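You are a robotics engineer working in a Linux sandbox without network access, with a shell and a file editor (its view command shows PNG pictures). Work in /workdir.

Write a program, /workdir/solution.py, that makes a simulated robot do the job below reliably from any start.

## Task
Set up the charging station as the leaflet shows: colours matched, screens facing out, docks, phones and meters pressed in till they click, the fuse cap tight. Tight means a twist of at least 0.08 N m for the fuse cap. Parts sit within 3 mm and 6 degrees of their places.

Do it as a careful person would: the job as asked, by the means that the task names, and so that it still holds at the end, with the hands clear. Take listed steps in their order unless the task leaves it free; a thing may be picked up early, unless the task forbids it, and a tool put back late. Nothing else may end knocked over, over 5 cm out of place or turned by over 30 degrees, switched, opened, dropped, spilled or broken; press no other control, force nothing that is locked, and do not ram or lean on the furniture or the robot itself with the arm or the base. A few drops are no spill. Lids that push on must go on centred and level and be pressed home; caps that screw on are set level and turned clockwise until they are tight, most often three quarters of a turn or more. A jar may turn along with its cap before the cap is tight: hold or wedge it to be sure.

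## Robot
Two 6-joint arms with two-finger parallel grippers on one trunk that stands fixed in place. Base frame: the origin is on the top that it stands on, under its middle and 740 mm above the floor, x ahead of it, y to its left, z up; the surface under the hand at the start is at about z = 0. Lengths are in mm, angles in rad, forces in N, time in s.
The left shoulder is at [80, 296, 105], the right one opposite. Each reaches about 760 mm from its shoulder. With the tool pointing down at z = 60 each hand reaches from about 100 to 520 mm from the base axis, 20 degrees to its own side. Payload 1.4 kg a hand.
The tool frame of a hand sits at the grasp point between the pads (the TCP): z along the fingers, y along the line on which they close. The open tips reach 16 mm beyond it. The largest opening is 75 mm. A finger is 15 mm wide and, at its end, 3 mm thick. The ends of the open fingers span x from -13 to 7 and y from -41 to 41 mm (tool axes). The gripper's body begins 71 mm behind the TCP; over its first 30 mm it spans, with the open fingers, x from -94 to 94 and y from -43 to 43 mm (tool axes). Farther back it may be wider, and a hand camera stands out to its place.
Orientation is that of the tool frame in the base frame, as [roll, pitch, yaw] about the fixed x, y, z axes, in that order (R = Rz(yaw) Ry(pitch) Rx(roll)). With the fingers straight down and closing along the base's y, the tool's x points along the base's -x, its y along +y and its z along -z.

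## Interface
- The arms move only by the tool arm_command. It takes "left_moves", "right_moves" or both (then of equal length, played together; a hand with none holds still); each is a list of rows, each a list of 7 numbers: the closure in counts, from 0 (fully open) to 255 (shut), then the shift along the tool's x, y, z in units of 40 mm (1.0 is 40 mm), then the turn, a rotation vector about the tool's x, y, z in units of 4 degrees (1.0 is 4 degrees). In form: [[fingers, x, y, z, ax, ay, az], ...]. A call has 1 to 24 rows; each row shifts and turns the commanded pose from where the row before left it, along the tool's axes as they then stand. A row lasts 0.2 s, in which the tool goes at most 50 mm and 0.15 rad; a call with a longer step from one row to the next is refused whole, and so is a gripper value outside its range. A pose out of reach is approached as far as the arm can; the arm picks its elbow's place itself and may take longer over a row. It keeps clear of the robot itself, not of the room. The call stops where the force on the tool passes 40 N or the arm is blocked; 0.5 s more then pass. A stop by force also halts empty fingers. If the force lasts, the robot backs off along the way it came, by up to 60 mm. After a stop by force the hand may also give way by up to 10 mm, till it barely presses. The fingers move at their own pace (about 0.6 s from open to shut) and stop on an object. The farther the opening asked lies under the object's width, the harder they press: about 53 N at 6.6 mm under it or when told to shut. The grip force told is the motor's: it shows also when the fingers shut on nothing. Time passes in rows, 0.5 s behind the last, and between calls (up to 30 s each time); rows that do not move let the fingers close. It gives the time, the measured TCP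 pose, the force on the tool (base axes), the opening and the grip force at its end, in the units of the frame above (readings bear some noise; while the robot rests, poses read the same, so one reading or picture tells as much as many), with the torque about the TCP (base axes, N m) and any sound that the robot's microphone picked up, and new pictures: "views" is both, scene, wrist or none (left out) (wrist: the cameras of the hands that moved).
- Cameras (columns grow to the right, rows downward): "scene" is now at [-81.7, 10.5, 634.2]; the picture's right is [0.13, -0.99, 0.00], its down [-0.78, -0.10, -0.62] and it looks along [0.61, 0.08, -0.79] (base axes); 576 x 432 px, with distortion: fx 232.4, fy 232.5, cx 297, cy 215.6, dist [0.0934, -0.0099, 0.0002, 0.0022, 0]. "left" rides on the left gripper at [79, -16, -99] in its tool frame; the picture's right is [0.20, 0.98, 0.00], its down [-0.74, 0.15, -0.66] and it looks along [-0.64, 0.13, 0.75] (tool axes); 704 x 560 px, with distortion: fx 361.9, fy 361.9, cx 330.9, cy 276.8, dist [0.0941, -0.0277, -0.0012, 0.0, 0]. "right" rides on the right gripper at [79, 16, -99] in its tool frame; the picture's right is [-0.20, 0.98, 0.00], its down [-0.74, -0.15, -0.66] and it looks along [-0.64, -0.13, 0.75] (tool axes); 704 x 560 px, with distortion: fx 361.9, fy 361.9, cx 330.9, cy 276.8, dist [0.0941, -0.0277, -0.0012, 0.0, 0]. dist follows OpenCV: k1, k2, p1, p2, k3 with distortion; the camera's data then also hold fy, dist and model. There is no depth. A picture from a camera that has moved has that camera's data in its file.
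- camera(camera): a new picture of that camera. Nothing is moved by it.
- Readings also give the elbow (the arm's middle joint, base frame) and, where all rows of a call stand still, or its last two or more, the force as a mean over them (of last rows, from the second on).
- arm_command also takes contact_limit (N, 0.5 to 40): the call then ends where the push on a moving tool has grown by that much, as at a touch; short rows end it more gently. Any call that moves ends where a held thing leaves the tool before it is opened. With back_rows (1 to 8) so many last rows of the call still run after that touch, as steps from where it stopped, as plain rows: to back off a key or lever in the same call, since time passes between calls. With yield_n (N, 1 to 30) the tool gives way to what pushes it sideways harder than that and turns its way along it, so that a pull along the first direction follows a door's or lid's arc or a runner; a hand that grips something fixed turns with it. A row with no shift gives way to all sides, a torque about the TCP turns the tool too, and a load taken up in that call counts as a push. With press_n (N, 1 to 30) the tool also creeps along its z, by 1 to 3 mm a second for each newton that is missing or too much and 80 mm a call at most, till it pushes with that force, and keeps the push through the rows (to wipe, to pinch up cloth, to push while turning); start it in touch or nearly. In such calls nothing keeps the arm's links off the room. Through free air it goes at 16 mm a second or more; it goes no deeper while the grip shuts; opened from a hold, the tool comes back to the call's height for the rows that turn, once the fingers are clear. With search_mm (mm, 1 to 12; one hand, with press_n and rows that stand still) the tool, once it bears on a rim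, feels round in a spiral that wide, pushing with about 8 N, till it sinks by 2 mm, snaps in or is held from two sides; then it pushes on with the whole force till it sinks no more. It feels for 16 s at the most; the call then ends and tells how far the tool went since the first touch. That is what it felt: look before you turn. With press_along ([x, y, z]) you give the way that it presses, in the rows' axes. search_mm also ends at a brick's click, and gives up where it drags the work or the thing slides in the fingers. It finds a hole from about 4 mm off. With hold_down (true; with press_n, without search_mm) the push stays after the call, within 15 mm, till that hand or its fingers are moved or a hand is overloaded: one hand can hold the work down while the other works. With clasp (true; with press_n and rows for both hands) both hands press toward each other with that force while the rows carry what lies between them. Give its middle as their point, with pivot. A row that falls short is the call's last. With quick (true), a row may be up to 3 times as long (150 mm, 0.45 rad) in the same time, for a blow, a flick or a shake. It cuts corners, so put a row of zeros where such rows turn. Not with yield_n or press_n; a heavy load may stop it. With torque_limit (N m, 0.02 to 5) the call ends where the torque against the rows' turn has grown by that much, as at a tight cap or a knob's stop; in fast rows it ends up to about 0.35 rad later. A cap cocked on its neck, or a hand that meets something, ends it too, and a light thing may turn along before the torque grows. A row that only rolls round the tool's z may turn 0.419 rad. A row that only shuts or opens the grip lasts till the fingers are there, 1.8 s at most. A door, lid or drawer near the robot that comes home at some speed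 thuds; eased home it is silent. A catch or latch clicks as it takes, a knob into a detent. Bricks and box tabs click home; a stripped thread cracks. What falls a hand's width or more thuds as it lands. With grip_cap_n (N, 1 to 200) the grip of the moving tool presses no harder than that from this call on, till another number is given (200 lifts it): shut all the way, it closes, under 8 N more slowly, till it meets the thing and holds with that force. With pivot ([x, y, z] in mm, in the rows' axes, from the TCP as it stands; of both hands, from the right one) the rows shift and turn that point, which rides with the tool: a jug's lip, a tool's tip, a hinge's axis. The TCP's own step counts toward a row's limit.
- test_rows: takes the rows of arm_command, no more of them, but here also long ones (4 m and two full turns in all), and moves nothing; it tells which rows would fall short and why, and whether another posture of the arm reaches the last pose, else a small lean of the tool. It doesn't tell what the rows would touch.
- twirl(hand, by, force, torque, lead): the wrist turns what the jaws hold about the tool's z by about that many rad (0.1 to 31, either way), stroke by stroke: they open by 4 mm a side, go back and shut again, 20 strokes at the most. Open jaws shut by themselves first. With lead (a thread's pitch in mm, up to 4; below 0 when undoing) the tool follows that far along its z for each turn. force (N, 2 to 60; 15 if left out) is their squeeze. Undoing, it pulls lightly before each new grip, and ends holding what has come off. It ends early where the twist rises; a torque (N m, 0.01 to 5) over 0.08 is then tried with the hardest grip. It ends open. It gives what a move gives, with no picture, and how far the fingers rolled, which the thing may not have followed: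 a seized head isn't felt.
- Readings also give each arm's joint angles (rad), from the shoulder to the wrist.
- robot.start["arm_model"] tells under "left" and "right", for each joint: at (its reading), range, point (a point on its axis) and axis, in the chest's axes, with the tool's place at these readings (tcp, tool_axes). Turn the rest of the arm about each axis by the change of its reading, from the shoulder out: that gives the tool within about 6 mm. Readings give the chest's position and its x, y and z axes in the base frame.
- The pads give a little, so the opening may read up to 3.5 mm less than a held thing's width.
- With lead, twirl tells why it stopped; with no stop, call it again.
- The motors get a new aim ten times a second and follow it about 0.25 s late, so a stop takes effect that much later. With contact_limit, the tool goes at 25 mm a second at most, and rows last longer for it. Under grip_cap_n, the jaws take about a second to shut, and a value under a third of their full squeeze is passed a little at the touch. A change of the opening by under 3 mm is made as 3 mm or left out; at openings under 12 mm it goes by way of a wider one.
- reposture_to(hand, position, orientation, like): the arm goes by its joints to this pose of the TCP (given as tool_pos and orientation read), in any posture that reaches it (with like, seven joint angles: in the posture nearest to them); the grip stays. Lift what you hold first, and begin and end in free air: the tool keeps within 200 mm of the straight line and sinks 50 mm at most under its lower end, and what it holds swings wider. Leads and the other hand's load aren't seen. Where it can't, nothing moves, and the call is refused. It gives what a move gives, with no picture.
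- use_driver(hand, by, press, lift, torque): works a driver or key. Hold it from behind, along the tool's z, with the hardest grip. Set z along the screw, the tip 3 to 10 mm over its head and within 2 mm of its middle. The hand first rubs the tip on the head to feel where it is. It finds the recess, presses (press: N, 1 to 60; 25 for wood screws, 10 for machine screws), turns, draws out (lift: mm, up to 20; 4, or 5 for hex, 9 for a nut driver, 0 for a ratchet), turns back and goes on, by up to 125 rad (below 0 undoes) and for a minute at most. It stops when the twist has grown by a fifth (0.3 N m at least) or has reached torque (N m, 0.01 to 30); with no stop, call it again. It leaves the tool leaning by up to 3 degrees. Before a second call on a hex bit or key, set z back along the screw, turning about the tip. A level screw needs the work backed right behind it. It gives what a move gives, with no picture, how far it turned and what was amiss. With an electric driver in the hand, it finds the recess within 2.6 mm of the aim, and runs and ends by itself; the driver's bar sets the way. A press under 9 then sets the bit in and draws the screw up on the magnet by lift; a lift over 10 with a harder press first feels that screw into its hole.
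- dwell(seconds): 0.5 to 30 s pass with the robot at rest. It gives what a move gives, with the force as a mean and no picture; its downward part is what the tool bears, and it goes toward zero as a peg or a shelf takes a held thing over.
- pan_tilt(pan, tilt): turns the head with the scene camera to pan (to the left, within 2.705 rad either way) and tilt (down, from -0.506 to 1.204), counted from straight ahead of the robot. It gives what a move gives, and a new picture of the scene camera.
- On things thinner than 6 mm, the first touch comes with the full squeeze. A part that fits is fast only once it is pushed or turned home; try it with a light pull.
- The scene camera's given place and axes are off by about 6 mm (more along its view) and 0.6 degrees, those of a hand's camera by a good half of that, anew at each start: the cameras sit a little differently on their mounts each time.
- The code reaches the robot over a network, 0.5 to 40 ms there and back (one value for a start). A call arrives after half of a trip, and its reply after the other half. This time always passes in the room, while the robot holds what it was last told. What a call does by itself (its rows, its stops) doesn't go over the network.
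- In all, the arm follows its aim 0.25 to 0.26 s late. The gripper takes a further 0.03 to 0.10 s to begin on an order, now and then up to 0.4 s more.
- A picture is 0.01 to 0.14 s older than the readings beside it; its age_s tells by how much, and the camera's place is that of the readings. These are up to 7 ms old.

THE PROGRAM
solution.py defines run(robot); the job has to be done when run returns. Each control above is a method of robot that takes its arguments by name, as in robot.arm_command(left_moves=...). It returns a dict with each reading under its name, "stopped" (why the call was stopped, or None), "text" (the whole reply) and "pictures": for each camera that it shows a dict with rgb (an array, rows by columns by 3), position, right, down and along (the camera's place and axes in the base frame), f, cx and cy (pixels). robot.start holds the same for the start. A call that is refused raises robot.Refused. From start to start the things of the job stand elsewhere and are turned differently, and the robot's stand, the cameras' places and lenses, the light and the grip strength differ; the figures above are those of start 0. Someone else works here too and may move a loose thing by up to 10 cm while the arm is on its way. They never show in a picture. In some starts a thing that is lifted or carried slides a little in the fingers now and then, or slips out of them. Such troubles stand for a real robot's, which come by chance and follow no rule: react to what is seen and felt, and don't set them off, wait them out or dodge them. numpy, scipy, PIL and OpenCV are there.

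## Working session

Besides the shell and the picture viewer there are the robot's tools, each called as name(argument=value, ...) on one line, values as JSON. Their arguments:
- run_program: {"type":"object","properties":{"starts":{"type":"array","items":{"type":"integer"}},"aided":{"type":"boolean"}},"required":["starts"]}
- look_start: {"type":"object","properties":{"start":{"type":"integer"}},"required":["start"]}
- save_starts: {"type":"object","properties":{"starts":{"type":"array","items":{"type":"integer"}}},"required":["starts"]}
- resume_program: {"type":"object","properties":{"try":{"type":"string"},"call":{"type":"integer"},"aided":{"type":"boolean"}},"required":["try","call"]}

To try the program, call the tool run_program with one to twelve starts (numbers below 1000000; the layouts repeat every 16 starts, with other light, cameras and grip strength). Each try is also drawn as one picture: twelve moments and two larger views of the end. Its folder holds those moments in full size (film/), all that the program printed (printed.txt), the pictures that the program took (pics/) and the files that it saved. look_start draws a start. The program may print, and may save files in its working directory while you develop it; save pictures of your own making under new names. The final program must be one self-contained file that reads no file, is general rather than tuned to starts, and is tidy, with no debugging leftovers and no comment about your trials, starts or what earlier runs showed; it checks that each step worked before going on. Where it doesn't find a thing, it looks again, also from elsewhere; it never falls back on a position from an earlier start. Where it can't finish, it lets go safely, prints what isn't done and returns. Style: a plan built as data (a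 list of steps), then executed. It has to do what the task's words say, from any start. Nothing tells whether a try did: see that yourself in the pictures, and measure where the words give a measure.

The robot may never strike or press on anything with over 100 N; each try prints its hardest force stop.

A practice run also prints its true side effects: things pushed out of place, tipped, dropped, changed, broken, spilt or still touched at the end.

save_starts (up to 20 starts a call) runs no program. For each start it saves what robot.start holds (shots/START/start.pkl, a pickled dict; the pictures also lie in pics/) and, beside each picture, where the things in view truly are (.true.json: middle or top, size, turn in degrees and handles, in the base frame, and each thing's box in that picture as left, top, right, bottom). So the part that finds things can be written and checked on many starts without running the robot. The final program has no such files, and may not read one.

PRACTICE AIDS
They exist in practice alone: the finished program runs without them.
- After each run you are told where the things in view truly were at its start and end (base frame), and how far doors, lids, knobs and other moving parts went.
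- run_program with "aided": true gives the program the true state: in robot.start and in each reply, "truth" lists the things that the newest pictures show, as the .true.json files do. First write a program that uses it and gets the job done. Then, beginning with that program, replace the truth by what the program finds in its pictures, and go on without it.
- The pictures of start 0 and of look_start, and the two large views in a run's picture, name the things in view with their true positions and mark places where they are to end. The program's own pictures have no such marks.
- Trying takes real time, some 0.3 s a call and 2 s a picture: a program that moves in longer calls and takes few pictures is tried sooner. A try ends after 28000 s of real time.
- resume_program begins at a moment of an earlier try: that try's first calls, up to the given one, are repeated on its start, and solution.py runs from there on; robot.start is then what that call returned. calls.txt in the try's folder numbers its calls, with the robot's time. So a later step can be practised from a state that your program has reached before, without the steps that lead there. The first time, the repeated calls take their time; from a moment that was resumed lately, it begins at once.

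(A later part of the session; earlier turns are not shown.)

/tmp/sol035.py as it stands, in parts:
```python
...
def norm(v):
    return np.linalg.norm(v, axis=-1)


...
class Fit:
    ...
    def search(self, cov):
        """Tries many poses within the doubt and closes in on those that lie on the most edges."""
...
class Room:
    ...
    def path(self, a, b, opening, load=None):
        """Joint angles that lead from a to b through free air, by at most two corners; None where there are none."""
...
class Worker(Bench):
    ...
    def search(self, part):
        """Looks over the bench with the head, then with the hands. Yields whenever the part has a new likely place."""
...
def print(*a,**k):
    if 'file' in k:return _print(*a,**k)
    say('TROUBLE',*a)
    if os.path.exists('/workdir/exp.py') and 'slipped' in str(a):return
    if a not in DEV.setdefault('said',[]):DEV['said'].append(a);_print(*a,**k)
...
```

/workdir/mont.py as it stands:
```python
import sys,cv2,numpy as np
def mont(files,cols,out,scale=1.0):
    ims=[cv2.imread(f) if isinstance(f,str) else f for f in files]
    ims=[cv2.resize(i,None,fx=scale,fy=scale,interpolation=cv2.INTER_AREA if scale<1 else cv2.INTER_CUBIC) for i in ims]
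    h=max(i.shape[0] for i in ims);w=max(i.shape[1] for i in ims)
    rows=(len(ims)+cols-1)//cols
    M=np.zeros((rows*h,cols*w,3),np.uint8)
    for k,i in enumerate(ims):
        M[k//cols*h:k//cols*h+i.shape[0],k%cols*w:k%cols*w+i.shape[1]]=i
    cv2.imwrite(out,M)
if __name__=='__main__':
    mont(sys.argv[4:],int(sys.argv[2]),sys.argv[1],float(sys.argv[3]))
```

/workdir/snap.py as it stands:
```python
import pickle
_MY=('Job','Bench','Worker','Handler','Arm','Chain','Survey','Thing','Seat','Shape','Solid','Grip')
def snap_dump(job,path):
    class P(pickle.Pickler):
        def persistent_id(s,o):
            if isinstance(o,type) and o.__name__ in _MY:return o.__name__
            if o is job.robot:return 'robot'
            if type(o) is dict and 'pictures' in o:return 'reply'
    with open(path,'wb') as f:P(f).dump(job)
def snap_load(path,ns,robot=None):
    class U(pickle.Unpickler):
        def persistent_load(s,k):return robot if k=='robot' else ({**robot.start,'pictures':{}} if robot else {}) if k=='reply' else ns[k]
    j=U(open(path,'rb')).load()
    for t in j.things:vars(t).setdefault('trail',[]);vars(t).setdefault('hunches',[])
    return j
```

```bash
cd /workdir && cat src/50_survey.py && cat src/20_fit.py && cat pk.py && ls runs/036_start154/dbg | wc -l && ls runs/036_start154/dbg | grep -i "^0*43[78]" 
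```

```text
# ---------------------------------------------------------------- calibration

# Per joint: the doubt of its offset, its sag, its backlash and the local rest.
ERROR_DOUBT = np.array([[35, 25, 25, 50, 40, 70], [0.1, 1.5, 2.5, 6, 6, 3],
                        [1.2, 1, 1, 1.2, 1.2, 1.2], [2.5, 2, 2.5, 4, 4, 4]]) / 1000
HEAD_DOUBT, HEAD_TURN = spread((5, 5, 9), 0.6), spread(1.0, 0.15)


class Survey:
    """A Kalman filter over the errors of both arms and of the head camera, and over the poses of all things."""

    def __init__(self, arms, things):
        self.arms, self.things, self.head = arms, things, np.zeros(6)
        self.cov = block_diag(*map(self.first_doubt, arms), HEAD_DOUBT, np.zeros((6 * len(things),) * 2))
        sizes = [ERROR_DOUBT.size] * len(arms) + [6] * (len(things) + 1)
        self.slot = {key: np.arange(end - size, end)
                     for key, size, end in zip([*arms, None, *things], sizes, np.cumsum(sizes))}
        self.last = {arm: arm.q for arm in arms}

    @staticmethod
    def first_doubt(arm):
        """The joints may be far off, but in such a way that the fingertips are not."""
        cov = np.diag(ERROR_DOUBT.ravel() ** 2)
        H = np.tile(arm.chain.jacobian(arm.q)[0, :3], 4) * arm.error_terms(arm.q, 0.0).ravel()
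        return cov - cov @ H.T @ np.linalg.solve(H @ cov @ H.T + np.diag([14, 14, 6]) ** 2, H @ cov)

    def put(self, thing, T, cov, on=None):
        """Starts afresh with a thing at T, give or take cov. It shares the doubt of what it stands on."""
        own, base = self.slot[thing], self.slot[on]
        A = carry_over(inv(on.T) @ T) if on else np.zeros((6, 6))
        shared = A @ self.cov[base]
        self.cov[own], self.cov[:, own] = shared, shared.T
        self.cov[np.ix_(own, own)] = shared[:, base] @ A.T + cov
        thing.T = T

    def save(self):
        return self.cov.copy(), [thing.T for thing in self.things]

    def restore(self, saved):
        """Takes back what has been put since saving."""
        self.cov = saved[0].copy()
        for thing, T in zip(self.things, saved[1]):
            thing.T = T

    def view(self, picture, arm=None):
        """A view from the head or an arm as it stands. The arm's local error fades with the way that it has gone."""
        view = View(picture, arm.gains if arm else None)
        view.arm = arm
        if arm:
            local, keep = self.slot[arm][-6:], (0.6 if arm.held else 0.93) * np.exp(-norm(arm.q - self.last[arm]) / 0.6)
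            self.cov[local] *= keep
            self.cov[:, local] *= keep
            self.cov[local, local] += (1 - keep ** 2) * ERROR_DOUBT[-1] ** 2
            arm.errors[-1] *= keep
            view.q, view.terms, self.last[arm] = arm.q, arm.error_terms(arm.q, arm.slack)[0], arm.q
        else:
            self.cov[np.ix_(self.slot[None], self.slot[None])] += HEAD_TURN
        self.locate(view)
        return view

    def locate(self, view):
        """Sets the view's pose, and how it moves with each of its errors."""
        arm = view.arm
        if not arm:
            view.T, view.slopes = view.read @ step(self.head), np.eye(6)
            return
        true = view.q + (view.terms * arm.errors).sum(0)
        tool = arm.chain.forward(true)[0][0]
        view.T = tool @ arm.mount
        J = block_diag(view.T[:3, :3].T, view.T[:3, :3].T) @ arm.chain.jacobian(true, arm.mount[:3, 3])[0]
        view.slopes = np.tile(J, 4) * view.terms.ravel()
        view.blinds = [(shape, tool @ T, grow) for shape, T, grow in arm.blinds()]

    def slopes(self, view, thing):
        """How the pose that a thing has in a view changes with the unknowns."""
        H = np.zeros((6, len(self.cov)))
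        H[:, self.slot[view.arm]] = -carry_over(inv(view.T) @ thing.T) @ view.slopes
        H[:, self.slot[thing]] = np.eye(6)
        return H

    def doubt(self, view, thing):
        H = self.slopes(view, thing)
        return H @ self.cov @ H.T

    def sway(self, thing, against):
        """The doubt in mm of a thing's place on the bench, measured from another."""
        H = np.c_[np.eye(6), -carry_over(inv(against.T) @ thing.T)][:2]
        both = np.r_[self.slot[thing], self.slot[against]]
        return np.sqrt(abs(np.trace(H @ self.cov[np.ix_(both, both)] @ H.T)))

    def learn(self, view, thing, fit):
        weight = np.linalg.solve(np.eye(6) + fit.info @ thing.roughness, fit.info)
        seen, done = inv(view.T) @ fit.T, np.zeros(len(self.cov))
        for _ in range(3):
            H = self.slopes(view, thing)
            gain = self.cov @ H.T @ np.linalg.solve(np.eye(6) + weight @ H @ self.cov @ H.T, weight)
            change = gain @ (gap(thing.T, view.T @ seen) + H @ done) - done
            done += change
            self.head = self.head + change[self.slot[None]]
            for arm in self.arms:
                arm.errors = arm.errors + change[self.slot[arm]].reshape(-1, 6)
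            for other in self.things:
                other.T = None if other.T is None else other.T @ step(change[self.slot[other]])
            self.locate(view)
        self.cov -= gain @ H @ self.cov
        self.cov = (self.cov + self.cov.T) / 2


# ---------------------------------------------------------------- fitting shapes to pictures

# A tone is a mix of red, green and blue that rises from outside an edge to inside it. "any" takes any change.
TONES = {
    "red": (0.8, -0.5, -0.3), "yellow": (0.4, 0.4, -0.8), "green": (-0.3, 0.8, -0.5), "blue": (-0.1, -0.7, 0.8),
    "dark": (-0.33, -0.34, -0.33), "light": (0.5, 0.3, 0.2), "any": (0, 0, 0),
}
COLOURS = ("red", "yellow", "green", "blue")
TONES.update({"not " + colour: tuple(-v for v in TONES[colour]) for colour in COLOURS})


class Shape:
    """Convex bodies, and marks: lines on their faces as (end, end, inward, face normal, tone, chamfer)."""

    def __init__(self, solids, marks=()):
        self.solids, self.marks = list(solids), list(marks)

    def __add__(self, other):
        return Shape(self.solids + other.solids, self.marks + other.marks)

    def lines(self, eye):
        """The marks that face the eye and the outlines of the bodies."""
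        found = []
        for a, b, inward, normal, tone, chamfer in self.marks:
            sight = unit(eye - (a + b) / 2)
            if sight @ normal > 0.12:
                sunk = chamfer * ((normal - inward) if sight @ (normal + inward) < 0 else 0)
                found.append((a + sunk, b + sunk, inward, tone, -1))
        for i, solid in enumerate(self.solids):
            if solid.tone:
                facing = solid.planes[:, :3] @ eye + solid.planes[:, 3] > 0
                for a, b in solid.ends[facing[solid.sides[:, 0]] != facing[solid.sides[:, 1]]]:
                    found.append((a, b, solid.middle - a, solid.tone, i))
        return found


def frame_marks(middle, u, v, tone, chamfer=0.0, corner=0.0):
    """The four sides of a rectangle with half sides u and v on a face with normal u x v."""
    middle, u, v = (np.array(w, float) for w in (middle, u, v))
    normal = unit(np.cross(u, v))
    middle = middle - chamfer * normal
    return [(middle + s * p - q, middle + s * p + q, -s * unit(p), normal, tone, chamfer)
            for p, q in ((u, v - corner * unit(v)), (v, u - corner * unit(u))) for s in (-1, 1)]


def ring_marks(radius, z, tone, on_top=False):
    """A circle about the z axis: the rim of a drum's top, or a line round its side."""
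    turns = np.arange(9) * np.pi / 4
    P = 1.04 * radius * np.c_[np.cos(turns), np.sin(turns), 0 * turns]
    return [(a + z * Z, b + z * Z, *((-unit(a + b), Z) if on_top else (-Z, unit(a + b))), tone, 0)
            for a, b in zip(P, P[1:])]


class View:
    """A picture with its lens. T is the camera's pose and cov its doubt."""

    def __init__(self, picture, gains=None):
        self.focus = np.array([picture["f"], picture.get("fy", picture["f"])], float)
        self.centre = np.array([picture["cx"], picture["cy"]], float)
        self.dist = np.array(picture.get("dist", np.zeros(5)), float)
        axes = np.array([picture["right"], picture["down"], picture["along"]], float).T
        self.T = self.read = pose(picture["position"], Rotation.from_matrix(axes).as_matrix())
        self.cov = np.zeros((6, 6))
        self.blinds = []
        rgb = np.asarray(picture["rgb"], np.float32)[..., :3]
        self.size = np.array(rgb.shape[1::-1])
        self.gains = self.balance(rgb) if gains is None else gains
        rgb = cv2.GaussianBlur(rgb, (0, 0), 0.6) * self.gains.astype(np.float32)
        self.image = rgb / np.float32(np.percentile(rgb[::6, ::6].mean(2), 85))

    @staticmethod
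    def balance(rgb):
        """Gains that make the commonest bright colour grey, leaving out the bluish half of the picture."""
        px = cv2.blur(rgb, (5, 5))[::6, ::6].reshape(-1, 3) + 1
        px = np.log(px[px.mean(1) > np.percentile(px.mean(1), 45)])
        tint = px - px.mean(1, keepdims=True)
        warmth = tint[:, 0] - tint[:, 2]
        cast = np.median(tint[warmth >= np.median(warmth)], 0)
        for width in (0.15, 0.1, 0.06):
            weight = np.exp(-(norm(tint - cast) / width) ** 2) + 1e-9
            cast = weight @ tint / weight.sum()
        return np.exp(-cast)

    def lens(self, Q):
        """Pixels of points given in the camera's frame."""
        depth = np.maximum(Q[..., 2], 1e-3)
        x, y = np.clip(Q[..., 0] / depth, -1.5, 1.5), np.clip(Q[..., 1] / depth, -1.5, 1.5)
        k1, k2, p1, p2, k3 = self.dist
        r2 = x * x + y * y
        far = np.minimum(r2, 2.6)
        g = 1 + far * (k1 + far * (k2 + far * k3))
        bent = np.stack([x * g + 2 * p1 * x * y + p2 * (r2 + 2 * x * x),
                         y * g + p1 * (r2 + 2 * y * y) + 2 * p2 * x * y], -1)
        return bent * self.focus + self.centre

    def project(self, P):
        return self.lens(apply(inv(self.T), P))

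    def rays(self, uv):
        uv = np.atleast_2d(np.asarray(uv, float))
        Q = np.c_[(uv - self.centre) / self.focus, np.ones(len(uv))]
        for _ in range(10):
            Q[:, :2] += 0.85 * (uv - self.lens(Q)) / self.focus
        return Q @ self.T[:3, :3].T

    def on_level(self, uv, z):
        ray = self.rays(uv)
        return self.T[:3, 3] + ray * ((z - self.T[2, 3]) / np.minimum(ray[:, 2], -1e-3))[:, None]

    def holds(self, uv, rim=3):
        return ((uv > rim) & (uv < self.size - 1 - rim)).all(-1)

    def shows(self, thing):
        """Whether the middle of a thing lies well within the picture."""
        Q = apply(inv(self.T) @ thing.T, thing.middle)
        return Q[2] > 30 and self.holds(self.lens(Q), 25)

    def sample(self, uv, image=None):
        uv = np.asarray(uv, np.float32)
        image = self.image if image is None else image
        return cv2.remap(image, uv[..., 0], uv[..., 1], cv2.INTER_LINEAR, borderMode=cv2.BORDER_REPLICATE)

    def hidden(self, P, others=()):
        """Which points the hand's own body or other things, as (shape, pose, margin), hide."""
        eye, out = self.T[:3, 3], np.zeros(len(P), bool)
        sight = unit(P - eye)
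        for shape, T, grow in [*self.blinds, *others]:
            back = inv(T)
            local_eye, local = apply(back, eye), apply(back, P)
            for solid in shape.solids:
                offset = apply(T, solid.middle) - eye
                near = ~out & (norm(np.cross(sight, offset)) < solid.radius + 2 * grow)
                if near.any():
                    out[near] = solid.hides(local_eye, local[near], grow)
        return out


class Edges:
    """Points on the lines of a shape that a view should show, and how they move with the shape's pose."""

    def __init__(self, view, shape, T, others, spacing):
        self.view, self.count = view, 0
        to_camera = inv(view.T) @ T
        eye = inv(to_camera)[:3, 3]
        lines = shape.lines(eye)
        if not lines:
            return
        a, b, inward = (np.array([line[k] for line in lines]) for k in range(3))
        pixel = norm((a + b) / 2 - eye) / view.focus[0]
        length = norm(np.cross(b - a, unit(a - eye))) / pixel
        is_mark = np.array([line[4] < 0 for line in lines])
        counts = np.clip(np.round(length / spacing), length > 1.2, 60).astype(int)
        line = np.repeat(np.arange(len(lines)), counts)
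        share = np.concatenate([(np.arange(n) + 0.5) / max(n, 1) for n in counts])
        trim = np.where(is_mark, np.minimum(1.5 / (length + 1e-6), 0.3), 0)[line]
        P = a[line] + (b - a)[line] * (trim + share * (1 - 2 * trim))[:, None]
        out = unit(np.cross((b - a)[line], P - eye))
        out *= -np.sign((out * inward[line]).sum(1))[:, None] * pixel[line, None]
        Q = apply(to_camera, P)
        keep = (Q[:, 2] > 20) & view.holds(view.lens(Q))
        self.total = len(P)
        owner = np.array([item[4] for item in lines])[line]
        tone = np.array([item[3] for item in lines])[line]
        for i, solid in enumerate(shape.solids):
            keep &= (owner == i) | ~solid.hides(eye, P + unit(eye - P) * np.where(owner < 0, 2.5, 0.3)[:, None])
            if solid.tone:
                backed = solid.hides(eye, eye + 3 * (P + 1.5 * out - eye))
                keep &= (owner == i) | (owner < 0) | (tone != solid.tone) | ~backed
        keep[keep] = ~view.hidden(apply(T, P[keep]), others)
        self.count = int(keep.sum())
        if not self.count:
            return
        P, Q, out, self.line, self.tone = P[keep], Q[keep], out[keep], line[keep], tone[keep]
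        self.uv = view.lens(Q)
        R = to_camera[:3, :3]
        along = unit(view.lens(Q + 0.1 * unit(b - a)[self.line] @ R.T) - self.uv)
        self.normal = along[:, ::-1] * (1, -1)
        self.normal *= np.sign(((view.lens(Q + out @ R.T) - self.uv) * self.normal).sum(1))[:, None]
        slope = np.stack([((view.lens(Q + 0.01 * R[:, k]) - self.uv) * self.normal).sum(1) for k in range(3)], 1) * 100
        self.J = np.c_[slope, np.cross(P, slope)]
        self.weight = 1 / np.sqrt(np.bincount(self.line)[self.line] * 0.25 + 1)

    def strength(self, reach):
        """How much of the expected edge there is at each whole pixel from -reach to reach outward."""
        s = np.arange(-reach - 1, reach + 2)[None, :, None]
        line = self.uv[:, None] + s * self.normal[:, None]
        along = (self.normal[:, ::-1] * (1, -1))[:, None]
        colours = sum(self.view.sample(line + k * along) for k in (-1, 0, 1)) / 3
        change = colours[:, :-2] - colours[:, 2:]
        rise = np.einsum("nsc,nc->ns", change, np.array([TONES[t] for t in self.tone]))
        rise = np.where(self.tone[:, None] == "any", np.sqrt(change ** 2 @ (0.5, 0.25, 0.25)), np.maximum(rise, 0))
        return rise / np.sqrt(np.maximum(colours[:, 1:-1].mean(2), 0.03) + 0.1) * self.view.holds(line[:, 1:-1], 0)

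    def nearest(self, reach):
        """Offset and trust of the best edge within reach of each point."""
        S = self.strength(reach + 1)
        s = np.arange(-reach, reach + 1)
        peak = (S[:, 1:-1] >= S[:, :-2]) & (S[:, 1:-1] >= S[:, 2:])
        k = (S[:, 1:-1] * peak / (1 + (s / (0.6 * reach)) ** 2)).argmax(1)
        i = np.arange(len(S))
        before, top, after = S[i, k], S[i, k + 1], S[i, k + 2]
        offset = s[k] + np.clip(0.5 * (before - after) / np.minimum(before - 2 * top + after, -1e-6), -0.6, 0.6)
        return offset, peak[i, k] * top ** 2 / (top ** 2 + 0.05 ** 2)


class Fit:
    """The pose of a shape that suits a view best. support is the share of its edges that were found."""

    def __init__(self, view, shape, T, cov, others=(), search=True):
        self.view, self.shape, self.others = view, shape, others
        self.guess, self.prior = T, np.linalg.inv(cov + 1e-10 * np.eye(6))
        self.T, self.cov, self.info = T, cov, np.zeros((6, 6))
        self.count, self.found, self.support, self.seen = 0, 0, 0.0, 0.0
        if search:
            self.search(cov)
            self.search(cov * 0.15)
        for reach, width in ((4, 1.5), (2, 0.7), (2, 0.45)):
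            self.refine(reach, width)

    def search(self, cov):
        """Tries many poses within the doubt and closes in on those that lie on the most edges."""
        edges = Edges(self.view, self.shape, self.T, self.others, 4.0)
        if edges.count < 6:
            return
        root = np.linalg.cholesky(cov + 1e-10 * np.eye(6))
        J = (edges.J @ root).astype(np.float32)
        sway = np.percentile(norm(J), 90)
        reach = int(np.clip(3 * sway + 2, 4, 70))
        S = edges.strength(reach)
        S = (S ** 2 / (S ** 2 + 0.08 ** 2) * edges.weight[:, None] ** 0.5).astype(np.float32)
        start = np.linalg.solve(root, gap(self.guess, self.T))
        rows = (np.arange(edges.count) * (2 * reach + 1))[None]
        chance = np.random.default_rng(0)
        tries = chance.standard_normal((1500, 6)) * chance.uniform(0.3, 1.4, (1500, 1))
        tries[0] = 0
        prior = root.T @ self.prior @ root
        for blur in np.geomspace(max(sway / 3, 0.8), 0.6, 5):
            soft = np.maximum(cv2.GaussianBlur(S, (2 * int(2.5 * blur) + 1, 1), blur) * (1 + blur / 2) ** 0.7, 0.7 * S)
            soft[:, [0, -1]] = 0
            at = np.clip(np.rint(tries.astype(np.float32) @ J.T) + reach, 0, 2 * reach).astype(int)
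            far = ((tries + start) @ prior * (tries + start)).sum(1)
            score = soft.ravel()[rows + at].mean(1) - 0.002 * far
            best = tries[np.argsort(-score)[:20]]
            shape = np.linalg.cholesky(np.linalg.inv(J.T @ J / (edges.count * (0.5 * blur) ** 2) + 4 * np.eye(6)))
            tries = np.r_[best, best[chance.integers(0, 20, 500)] + chance.standard_normal((500, 6)) @ shape.T]
        self.T = self.T @ step(root @ best[0])

    def refine(self, reach, width):
        edges = Edges(self.view, self.shape, self.T, self.others, 2.5)
        self.count = edges.count
        if edges.count < 6:
            self.found, self.support = 0, 0.0
            return
        offset, trust = edges.nearest(reach)
        drift, d = gap(self.guess, self.T), np.zeros(6)
        for _ in range(5):
            miss = offset - edges.J @ d
            w = trust * edges.weight ** 2 / (1 + (miss / width) ** 2) ** 2 / 0.3 ** 2
            self.info = edges.J.T @ (w[:, None] * edges.J)
            self.cov = np.linalg.inv(self.info + self.prior)
            d = self.cov @ (edges.J.T @ (w * offset) - self.prior @ drift)
        self.T = self.T @ step(d)
        self.hits = (abs(offset - edges.J @ d) < 1.0) & (trust > 0.3)
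        self.found, self.support, self.seen = self.hits.sum(), self.hits.mean(), edges.count / edges.total
import sys,os
from mont import mont
fs=[]
for a in sys.argv[3:]:
    d,ns=a.split(':');d='runs/%s/dbg/'%(d if '_' in d else sorted(x for x in os.listdir('runs') if x.endswith('_start'+d))[-1]);al=sorted(os.listdir(d))
    fs+=[d+min(al,key=lambda f:abs(int(f[:4])-int(n))) for n in ns.split(',')]
print([f[-8:-4] for f in fs]);mont(fs,int(sys.argv[1]),'v/a.png',float(sys.argv[2]))
238
0437.jpg
0438.jpg
```

```bash
cd /workdir && python pk.py 2 1.0 036_start154:437,438,443,466 && cat devtail.py && cat rp.py | head -60
```

```text
['0437', '0438', '0443', '0466']

# ---- dev only
import pickle,os,sys,time,traceback
np.set_printoptions(precision=2,suppress=True,linewidth=200)
_src=open('/workdir/dev.py').read();exec(_src[_src.index('def show'):_src.index('from mont')])
DEV=dict(clock=0,n=0,job=None,log=None,pic=0,last=None,img=True)
def say(*a):
    print('%6.1f #%d'%(DEV['clock'],DEV['n']),*a,file=DEV['log'],flush=True)
class Tap:
    def __init__(s,r):
        s.r=r;s.start=r.start;s.Refused=r.Refused;s.f=open('tape.pkl','wb') if not isinstance(r,Replay) else None
        if s.f:pickle.dump(r.start,s.f)
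    def __getattr__(s,name):
        def call(**k):
            rep=getattr(s.r,name)(**k);DEV['n']+=1;DEV['clock']=rep.get('clock',DEV['clock']);DEV['last']=rep
            if s.f:
                r2=dict(rep);r2['pictures']={c:{**p,'rgb':cv2.imencode('.png',np.asarray(p['rgb']),[16,1])[1]} for c,p in (rep.get('pictures') or {}).items()};pickle.dump((name,k,r2),s.f);s.f.flush()
            extra=[l for l in rep.get('text','').splitlines() if not l.startswith(('left','right','clock','chest','head','stops so far'))]
            if (extra or rep.get('stopped')) and name!='camera':say('   TEXT',name,rep.get('stopped'),extra)
            return rep
        return call
class Replay:
    class Refused(Exception):pass
    def __init__(s,d):s.f=open(d+'/tape.pkl','rb');s.start=pickle.load(s.f)
    def __getattr__(s,name):
        def call(**k):
            n,k0,rep=pickle.load(s.f);assert n==name,(n,name)
            for p in rep['pictures'].values():p['rgb']=cv2.imdecode(p['rgb'],1)
            return rep
        return call
exec(open('/workdir/snap.py').read())
def snapshot(j):
    if DEV['img']:os.makedirs('snap',exist_ok=True);snap_dump(j,'snap/%d.pkl'%DEV['n'])
def resume(d,n,live):
    j=snap_load('/workdir/runs/%s/snap/%d.pkl'%(d,n),globals(),live);say('RESUMED')
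    for a in j.arms:a.read(a.reply)
    return j
_print=print
def print(*a,**k):
    if 'file' in k:return _print(*a,**k)
    say('TROUBLE',*a)
    if os.path.exists('/workdir/exp.py') and 'slipped' in str(a):return
    if a not in DEV.setdefault('said',[]):DEV['said'].append(a);_print(*a,**k)
def before(cls,name,fn):
    old=getattr(cls,name)
    def new(self,*a,**k):fn(self,*a,**k);return old(self,*a,**k)
    setattr(cls,name,new)
before(Job,'attempt',lambda j,st:(say('STEP',st.what),snapshot(j)))
before(Job,'recover',lambda j:snapshot(j))
before(Handler,'route',lambda j,*a:snapshot(j))
before(Handler,'place',lambda j,*a:snapshot(j))
def _lost(j,part,place):
    say('LOST',part.name,place[:3,3]);os.path.exists('/workdir/exp.py') or _print('LOST',part.name,place[:3,3].round(),'#%d'%DEV['n'])

before(Job,'lost',_lost)
def wrap_method(cls,name,after):
    old=getattr(cls,name)
    def new(self,*a,**k):
        r=old(self,*a,**k);after(self,r,*a,**k);return r
    setattr(cls,name,new)
FITS=[]
Arm.force=property(lambda a:np.array(a.reply[a.side+'_contact_force']))
_E=Edges.__init__
def _ei(s,*a,**k):_E(s,*a,**k);DEV['edges']=s
Edges.__init__=_ei
def _acc(b,r,v,t,f):
    FITS.append((v,f))
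    if f.count>=6:say('   fit',t.name,'ok' if r else 'NO',f.count,'%.2f'%f.support,gap(f.guess,f.T)*np.repeat([1,57.3],3))
wrap_method(Bench,'accept',_acc)
_F=Fit.__init__
def _fi(s,*a,**k):_F(s,*a,**k);s.edges=DEV['edges'];DEV['fits']=DEV.get('fits',[])[-1:]+[s]
Fit.__init__=_fi
def _held(b,r,v):
    f=DEV['fits'][-1] if DEV['fits'][-1].shape is not DEV['fits'][-2].shape or DEV['fits'][-1].view is not DEV['fits'][-2].view or DEV['fits'][-1].support>max(.7,DEV['fits'][-2].support+.08) else DEV['fits'][-2];FITS.append((v,f));say('   held',len(v.blinds)>1,f.count,'%.2f'%f.support,gap(f.guess,f.T)*np.repeat([1,57.3],3))
wrap_method(Bench,'see_held',_held)
def flush_pics():
    if FITS and DEV['img']:
        v=FITS[0][0];os.makedirs('dbg',exist_ok=True);cv2.imwrite('dbg/%04d.jpg'%v.n,show(v,[f for _,f in FITS],flip=v.arm is not None),[1,92])
    FITS.clear()
_V=Survey.view
def _view(s,p,arm=None):
    flush_pics();v=_V(s,p,arm);v.n=DEV['n'];return v
Survey.view=_view
wrap_method(Handler,'look_at',lambda j,r,a,s:say('  miss',r*np.repeat([1,57.3],3),'depth',s.depth,'F',a.force))
def _rt(j,r,ps,s,*a):p=r[0];say('ROUTE',p.name,p.T[:3,3],'%.0f'%np.degrees(yaw_of(p.T)),[(g.arm.side,'t%.0f z%.0f w%.0f'%(np.degrees(np.arccos(-g.T[2,2])),apply(g.T,PINCH)[2],g.width),s.T[:2,3]) for g,s in r[1]])
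wrap_method(Handler,'route',_rt)
def _fol(a,r,path,pace=1,**k):
    want=np.reshape(path,(-1,6))[-1];T=a.chain.forward(want)[0][0];pt=a.in_hand[:3,3] if a.held else PINCH
    say('    move',a.side[0],pace,'err',apply(a.tool,pt)-apply(T,pt),'dq',((a.angles-want)*1000).round(),'lag',((a.aim-a.q)*1000).round(),r or '')
wrap_method(Arm,'follow',_fol)
wrap_method(Arm,'press',lambda a,r,g,f,**k:say('    wiggle' if len(f)>11 else '    press',-f[:,2].min(),apply(a.tool,a.foot)-apply(a.chain.forward(g)[0][0],a.foot),'F',a.force,r or ''))
wrap_method(Arm,'sight',lambda a,r,p:say('      sight',(r*1000)[[1,3,4]].round(),apply(a.tool,a.foot)-p))
wrap_method(Arm,'lower',lambda a,r,p,b,**k:say('    lower',apply(a.tool,a.foot)-p,'F',a.force))
wrap_method(Arm,'set_fingers',lambda a,r,o,**k:say('    fingers',o,a.opening,a.reply[a.side+'_grip_force']))
wrap_method(Job,'stroke',lambda j,r,a,*x:say('STROKE',r,a.reply[a.side+'_moment']))
_run=run
def run(robot):
    DEV['log']=open('log.txt','w');t0=time.process_time();robot=Tap(robot)
    try:
        if os.path.exists('/workdir/exp.py'):
            open('exp.py','w').write(open('/workdir/exp.py').read());exec(open('/workdir/exp.py').read(),globals());experiment(robot,int(os.getcwd().split('start')[-1]))
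        else:_run(robot)
    except Exception:
        say(traceback.format_exc());print(traceback.format_exc()[-400:])
    flush_pics();print('clock %.0f calls %d cpu %.0f'%(DEV['clock'],DEV['n'],time.process_time()-t0))
"""offline replay of a run with its own source; returns the namespace and all (view, thing, fit)"""
import pickle,os,sys
def replay(d,exp=None,upto=10**9,keep=lambda t:True):
    g={};src=open(d+'/solution.py').read();exec(src,g);g['DEV']['log']=open('/dev/null','w');g['DEV']['img']=False
    out=[];B=g['Bench'];old=B.accept
    def acc(b,v,t,f):
        g['JOB']=b
        if keep(t):out.append((g['DEV']['n'],v,t,f,b.station.T.copy() if b.station.T is not None else None,t.seat))
        if g['DEV']['n']>upto:raise EOFError
        return old(b,v,t,f)
    B.accept=acc
    r=g['Tap'](g['Replay'](d))
    e=exp or (d+'/exp.py' if os.path.exists(d+'/exp.py') else None)
    try:
        if e:exec(open(e).read(),g);g['experiment'](r,int(d.split('start')[-1]))
        else:g['_run'](r)
    except (EOFError,g['Trouble']):pass
    return g,out
```

View /workdir/v/a.png

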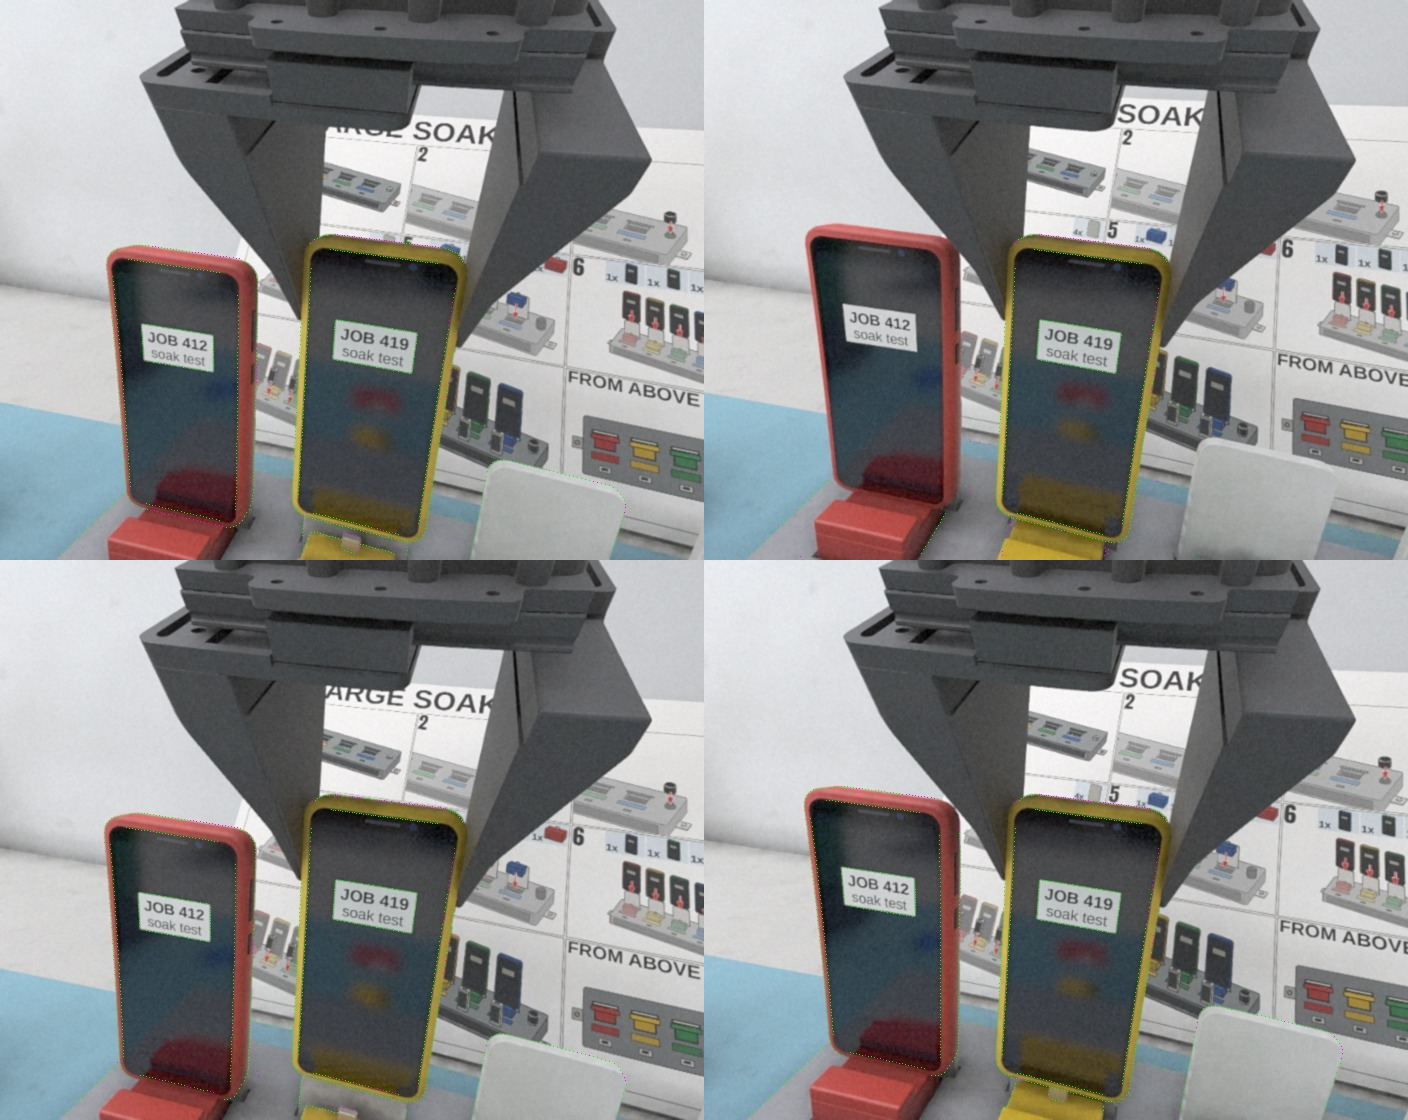

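```bash
cd /workdir && cat > /tmp/sf.py <<'E'
import re,glob,os,collections
import numpy as np
rows=[]
for d in sorted(glob.glob('/workdir/runs/03[3-9]_*')):
    if os.path.exists(d+'/exp.py') or not os.path.exists(d+'/log.txt'):continue
    step='';last=None;held=None;prevmove=''
    for l in open(d+'/log.txt'):
        m=re.match(r'\s*([\d.]+) #(\d+) (.*)',l)
        if not m:continue
        x=m[3].strip()
        if x.startswith('STEP'):step=x[5:]
        if x.startswith('held'):held=m[2]
        if x.split()[0] in('move','lower','press','wiggle'):prevmove=' '.join(x.split()[:3]) if x.startswith('move') else x.split()[0]
        if x.startswith('fit station ok'):
            w=x.split();g=np.array(re.search(r'\[(.*?)\]',x)[1].split(),float)
            rows.append((os.path.basename(d),int(m[2]),step,int(w[3]),float(w[4]),np.linalg.norm(g[:3]),np.linalg.norm(g[3:]),held==m[2],prevmove))
print(len(rows))
for lo,hi in((45,60),(60,80),(80,110),(110,150),(150,250),(250,2000)):
    for small in (True,False):
        r=[x for x in rows if lo<=x[3]<hi and (x[8] in('lower','press','wiggle') or x[8].endswith(' 0.1'))==small]
        if r:print(lo,hi,'small move' if small else 'big move',len(r),np.percentile([x[5] for x in r],[50,90,99,100]).round(1),np.percentile([x[6] for x in r],[50,90,99,100]).round(2))
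for x in rows:
    if (x[8] in('lower','press','wiggle') or x[8].endswith(' 0.1')) and x[5]>4:print(x[:5],'%.1f %.2f'%x[5:7],x[7:])
E
python /tmp/sf.py | cut -c1-170 | head -70
```

```text
6914
45 60 small move 89 [1.7 6.3 7.1 7.1] [0.27 1.02 1.19 1.19]
45 60 big move 106 [1.4 3.1 5.2 7.4] [0.25 0.49 1.02 1.18]
60 80 small move 45 [1.1 3.  4.6 5.2] [0.21 0.39 0.8  0.93]
60 80 big move 138 [1.2 3.  5.6 7.1] [0.2  0.48 0.99 1.05]
80 110 small move 38 [1.  2.6 4.2 4.5] [0.17 0.43 0.57 0.63]
80 110 big move 204 [1.  2.6 5.  6.8] [0.21 0.45 0.74 0.85]
110 150 small move 13 [0.7 2.  6.  6.6] [0.11 0.33 0.77 0.82]
110 150 big move 279 [1.  2.6 5.8 6.6] [0.21 0.51 0.86 0.98]
150 250 small move 70 [0.8 2.2 6.1 6.4] [0.19 0.38 0.74 0.8 ]
150 250 big move 768 [1.  2.8 5.5 7.7] [0.21 0.52 0.88 1.27]
250 2000 small move 2326 [0.9 1.8 2.6 3.4] [0.18 0.33 0.44 0.58]
250 2000 big move 2838 [0.9 2.2 4.5 7.7] [0.18 0.41 0.74 1.21]
('033_start100', 158, "the red bay's back rest", 193, 0.98) 6.4 0.51 (True, 'move l 0.1')
('033_start100', 467, 'the red phone', 55, 0.85) 4.4 0.49 (True, 'wiggle')
('033_start114', 452, 'the yellow phone', 48, 0.85) 7.0 1.19 (True, 'lower')
('033_start116', 548, 'the yellow phone', 46, 0.85) 6.9 1.13 (True, 'move l 0.1')
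('033_start117', 451, 'the yellow phone', 49, 0.86) 6.4 1.08 (True, 'press')
('033_start120', 605, 'the yellow phone', 53, 0.89) 5.3 0.90 (True, 'press')
('034_start100', 155, "the red bay's back rest", 156, 0.97) 5.7 0.70 (True, 'move l 0.1')
('034_start116', 160, "the red bay's back rest", 159, 0.97) 5.9 0.71 (True, 'move l 0.1')
('034_start122', 451, 'the yellow phone', 45, 0.89) 5.2 0.88 (True, 'lower')
('034_start126', 542, 'the yellow phone', 47, 0.85) 6.9 1.19 (True, 'press')
('034_start128', 389, 'the green phone', 63, 0.81) 5.2 0.93 (True, 'lower')
('034_start128', 426, 'the red phone', 46, 0.89) 6.3 1.02 (True, 'press')
('034_start132', 469, 'the red phone', 46, 0.98) 4.0 0.38 (True, 'wiggle')
('035_start131', 526, 'the red phone', 90, 0.87) 4.5 0.63 (True, 'wiggle')
('036_start144', 444, 'the red phone', 59, 0.93) 4.3 0.37 (True, 'wiggle')
('036_start145', 491, 'the yellow phone', 52, 0.87) 5.9 1.04 (True, 'press')
('036_start148', 156, "the red bay's back rest", 138, 0.82) 6.6 0.82 (True, 'move l 0.1')
('036_start154', 438, 'the yellow phone', 53, 0.81) 6.7 1.08 (True, 'lower')
('036_start154', 445, 'the yellow phone', 54, 0.85) 7.1 1.17 (True, 'lower')
('036_start154', 454, 'the yellow phone', 55, 0.85) 7.0 1.14 (True, 'lower')
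('036_start154', 476, 'the yellow phone', 48, 0.88) 6.3 1.02 (True, 'lower')
('036_start154', 486, 'the yellow phone', 54, 0.83) 6.4 1.03 (True, 'lower')
('036_start154', 494, 'the yellow phone', 50, 0.9) 5.9 0.97 (True, 'lower')
```

```bash
cd /workdir && python - <<'E'
import cv2,numpy as np
ims=[]
for d,n in (('036_start154',437),('036_start154',438),('033_start114',452),('034_start128',426),('034_start128',389)):
    im=cv2.imread('runs/%s/dbg/%04d.jpg'%(d,n))
    ims.append(cv2.resize(im[440:560],None,fx=2.3,fy=2.3,interpolation=cv2.INTER_CUBIC))
cv2.imwrite('v/a.png',np.vstack(ims))
E
sed -n 1,75p src/30_models.py
```

```text
# ---------------------------------------------------------------- what the things look like

# A part's frame has its origin in the middle of its foot; set in place, x points away from the robot.
# The station's frame lies on its top, in the middle of the row of coloured labels.
MAT, MAT_EDGE, STATION_TOP = 2.0, -186.0, 36.4
BAYS = dict(zip(COLOURS, (117.0, 39.0, -39.0, -117.0)))
HOLDER = (31.0, -181.0)
HOLES = {"rest": (50.62, 2.25, 25.32, 0.95), "dock": (31.0, 14.22, 20.17, 0.95), "meter": (-25.0, 2.37, 6.13, 1.3)}


def hole_marks(kind, bay):
    x, deep, wide, chamfer = HOLES[kind]
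    return frame_marks((x, BAYS[bay], 0), deep * X, wide * Y, "dark", chamfer)


def label(bay):
    return box(7, (BAYS[bay] - 27, BAYS[bay] + 27), 0.1)


LABELS = Shape([], [m for bay, y in BAYS.items() for m in frame_marks((0, y, 0), 7 * X, 27 * Y, bay)])
HOUSING = Shape([slab(2, (19.2, -18.1, -17.2), 62.3, 180, 17.2, 6.2, 0.4, "any")],
                frame_marks((-43.07, -18.1, -17.4), 10.8 * Z, 165 * Y, "dark"))
FUSE_HOLDER = Shape([drum(9.85, (0, 4), "dark", HOLDER), drum(5.85, (4, 9.5), "dark", HOLDER)])
MOUTHS = Shape([], [m for bay in BAYS for kind in HOLES for m in hole_marks(kind, bay)])
STATION = LABELS + HOUSING + FUSE_HOLDER + MOUTHS
LEAFLET = Shape([Solid([(x + back, y, z) for x, z in ((0, 0), (160, 258))
                        for y in (-213, 213) for back in (0, 2)], "light")])


def dock_shape(colour):
    return Shape([box(14, 20, (0, 20.1), colour, 0.95), box((-14, -3.2), 20, (18, 26.2), colour, 0.95),
                  slab(2, (10, 0, 23.3), 1.25, 4, 3.2, 1, 0, "not " + colour)])


def phone_shape(colour):
    return Shape([slab(0, (0, 0, 62), 29, 62, 5, 8.4, 1, colour)],
                 frame_marks((-5, 0, 62), 58 * Z, 25.75 * Y, "not " + colour, corner=6)
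                 + frame_marks((-5, 0, 85.6), 8.2 * Z, 15.3 * Y, "light"))


REST = Shape([slab(0, (0, 0, 42.5), 25, 42.5, 2, 6.5, 0.5, "any")])
METER = Shape([slab(0, (0, 0, 36.85), 12, 25.25, 6.05, 2.1, 0.9, "any"), box(2.25, 6, (0, 13))],
              frame_marks((-6.05, 0, 35.87), 19.59 * Z, 9.66 * Y, "dark")
              + frame_marks((-6.05, 0, 43.24), 9.58 * Z, 8.1 * Y, "light")
              + frame_marks((0, 0, 62.1), 2.25 * X, 6.12 * Y, "dark"))
FUSE = Shape([drum(3.07, (0, 32), "any", sides=12)],
             ring_marks(3.1, 32, "any", on_top=True) + ring_marks(3.07, 26.3, "any") + ring_marks(3.07, 5.7, "any"))
CAP = Shape([Solid(np.r_[drum(10.95, (0, 18.7)).points, drum(9.6, (0, 20)).points], "dark")])

# Each rack: its half length, half width and height, and the feet of the things in it.
RACKS = {
    "phone": ((101, 40, 30), [(52 * k - 78, 0, 6) for k in range(4)]),
    "rest": ((84.3, 34.5, 26), [(44 * k - 66, 0, 6) for k in range(4)]),
    "meter": ((22, 113, 20), [(0, 96 - 48 * k, 8) for k in range(4)] + [(0, -96, 6)]),
}


def rack_shape(kind):
    a, b, h = RACKS[kind][0]
    return Shape([slab(2, (0, 0, h / 2), a, b, h / 2, 5, 0.8, "dark")])


@functools.lru_cache
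def finger_shape(opening):
    """Both fingers, from the tips to where they stop tapering, in the tool frame."""
    tip = [(6.2, 0, 13.6), (6.2, 2.7, 13.6), (-5.45, 0, 13.9), (-5.45, 2.7, 13.9)]
    knee = [(x, y, -10.2) for x in (5.35, -24.55) for y in (0, 7.4)]
    root = [(x, y, -48) for x in (5.8, -49) for y in (0, 22.4)]
    return Shape([Solid([(x, side * (y + opening / 2), z) for x, y, z in part], "dark")
                  for side in (-1, 1) for part in (tip + knee, knee + root)])


PALM = Shape([box((-94, 8), 90, (-105, -44))])
```

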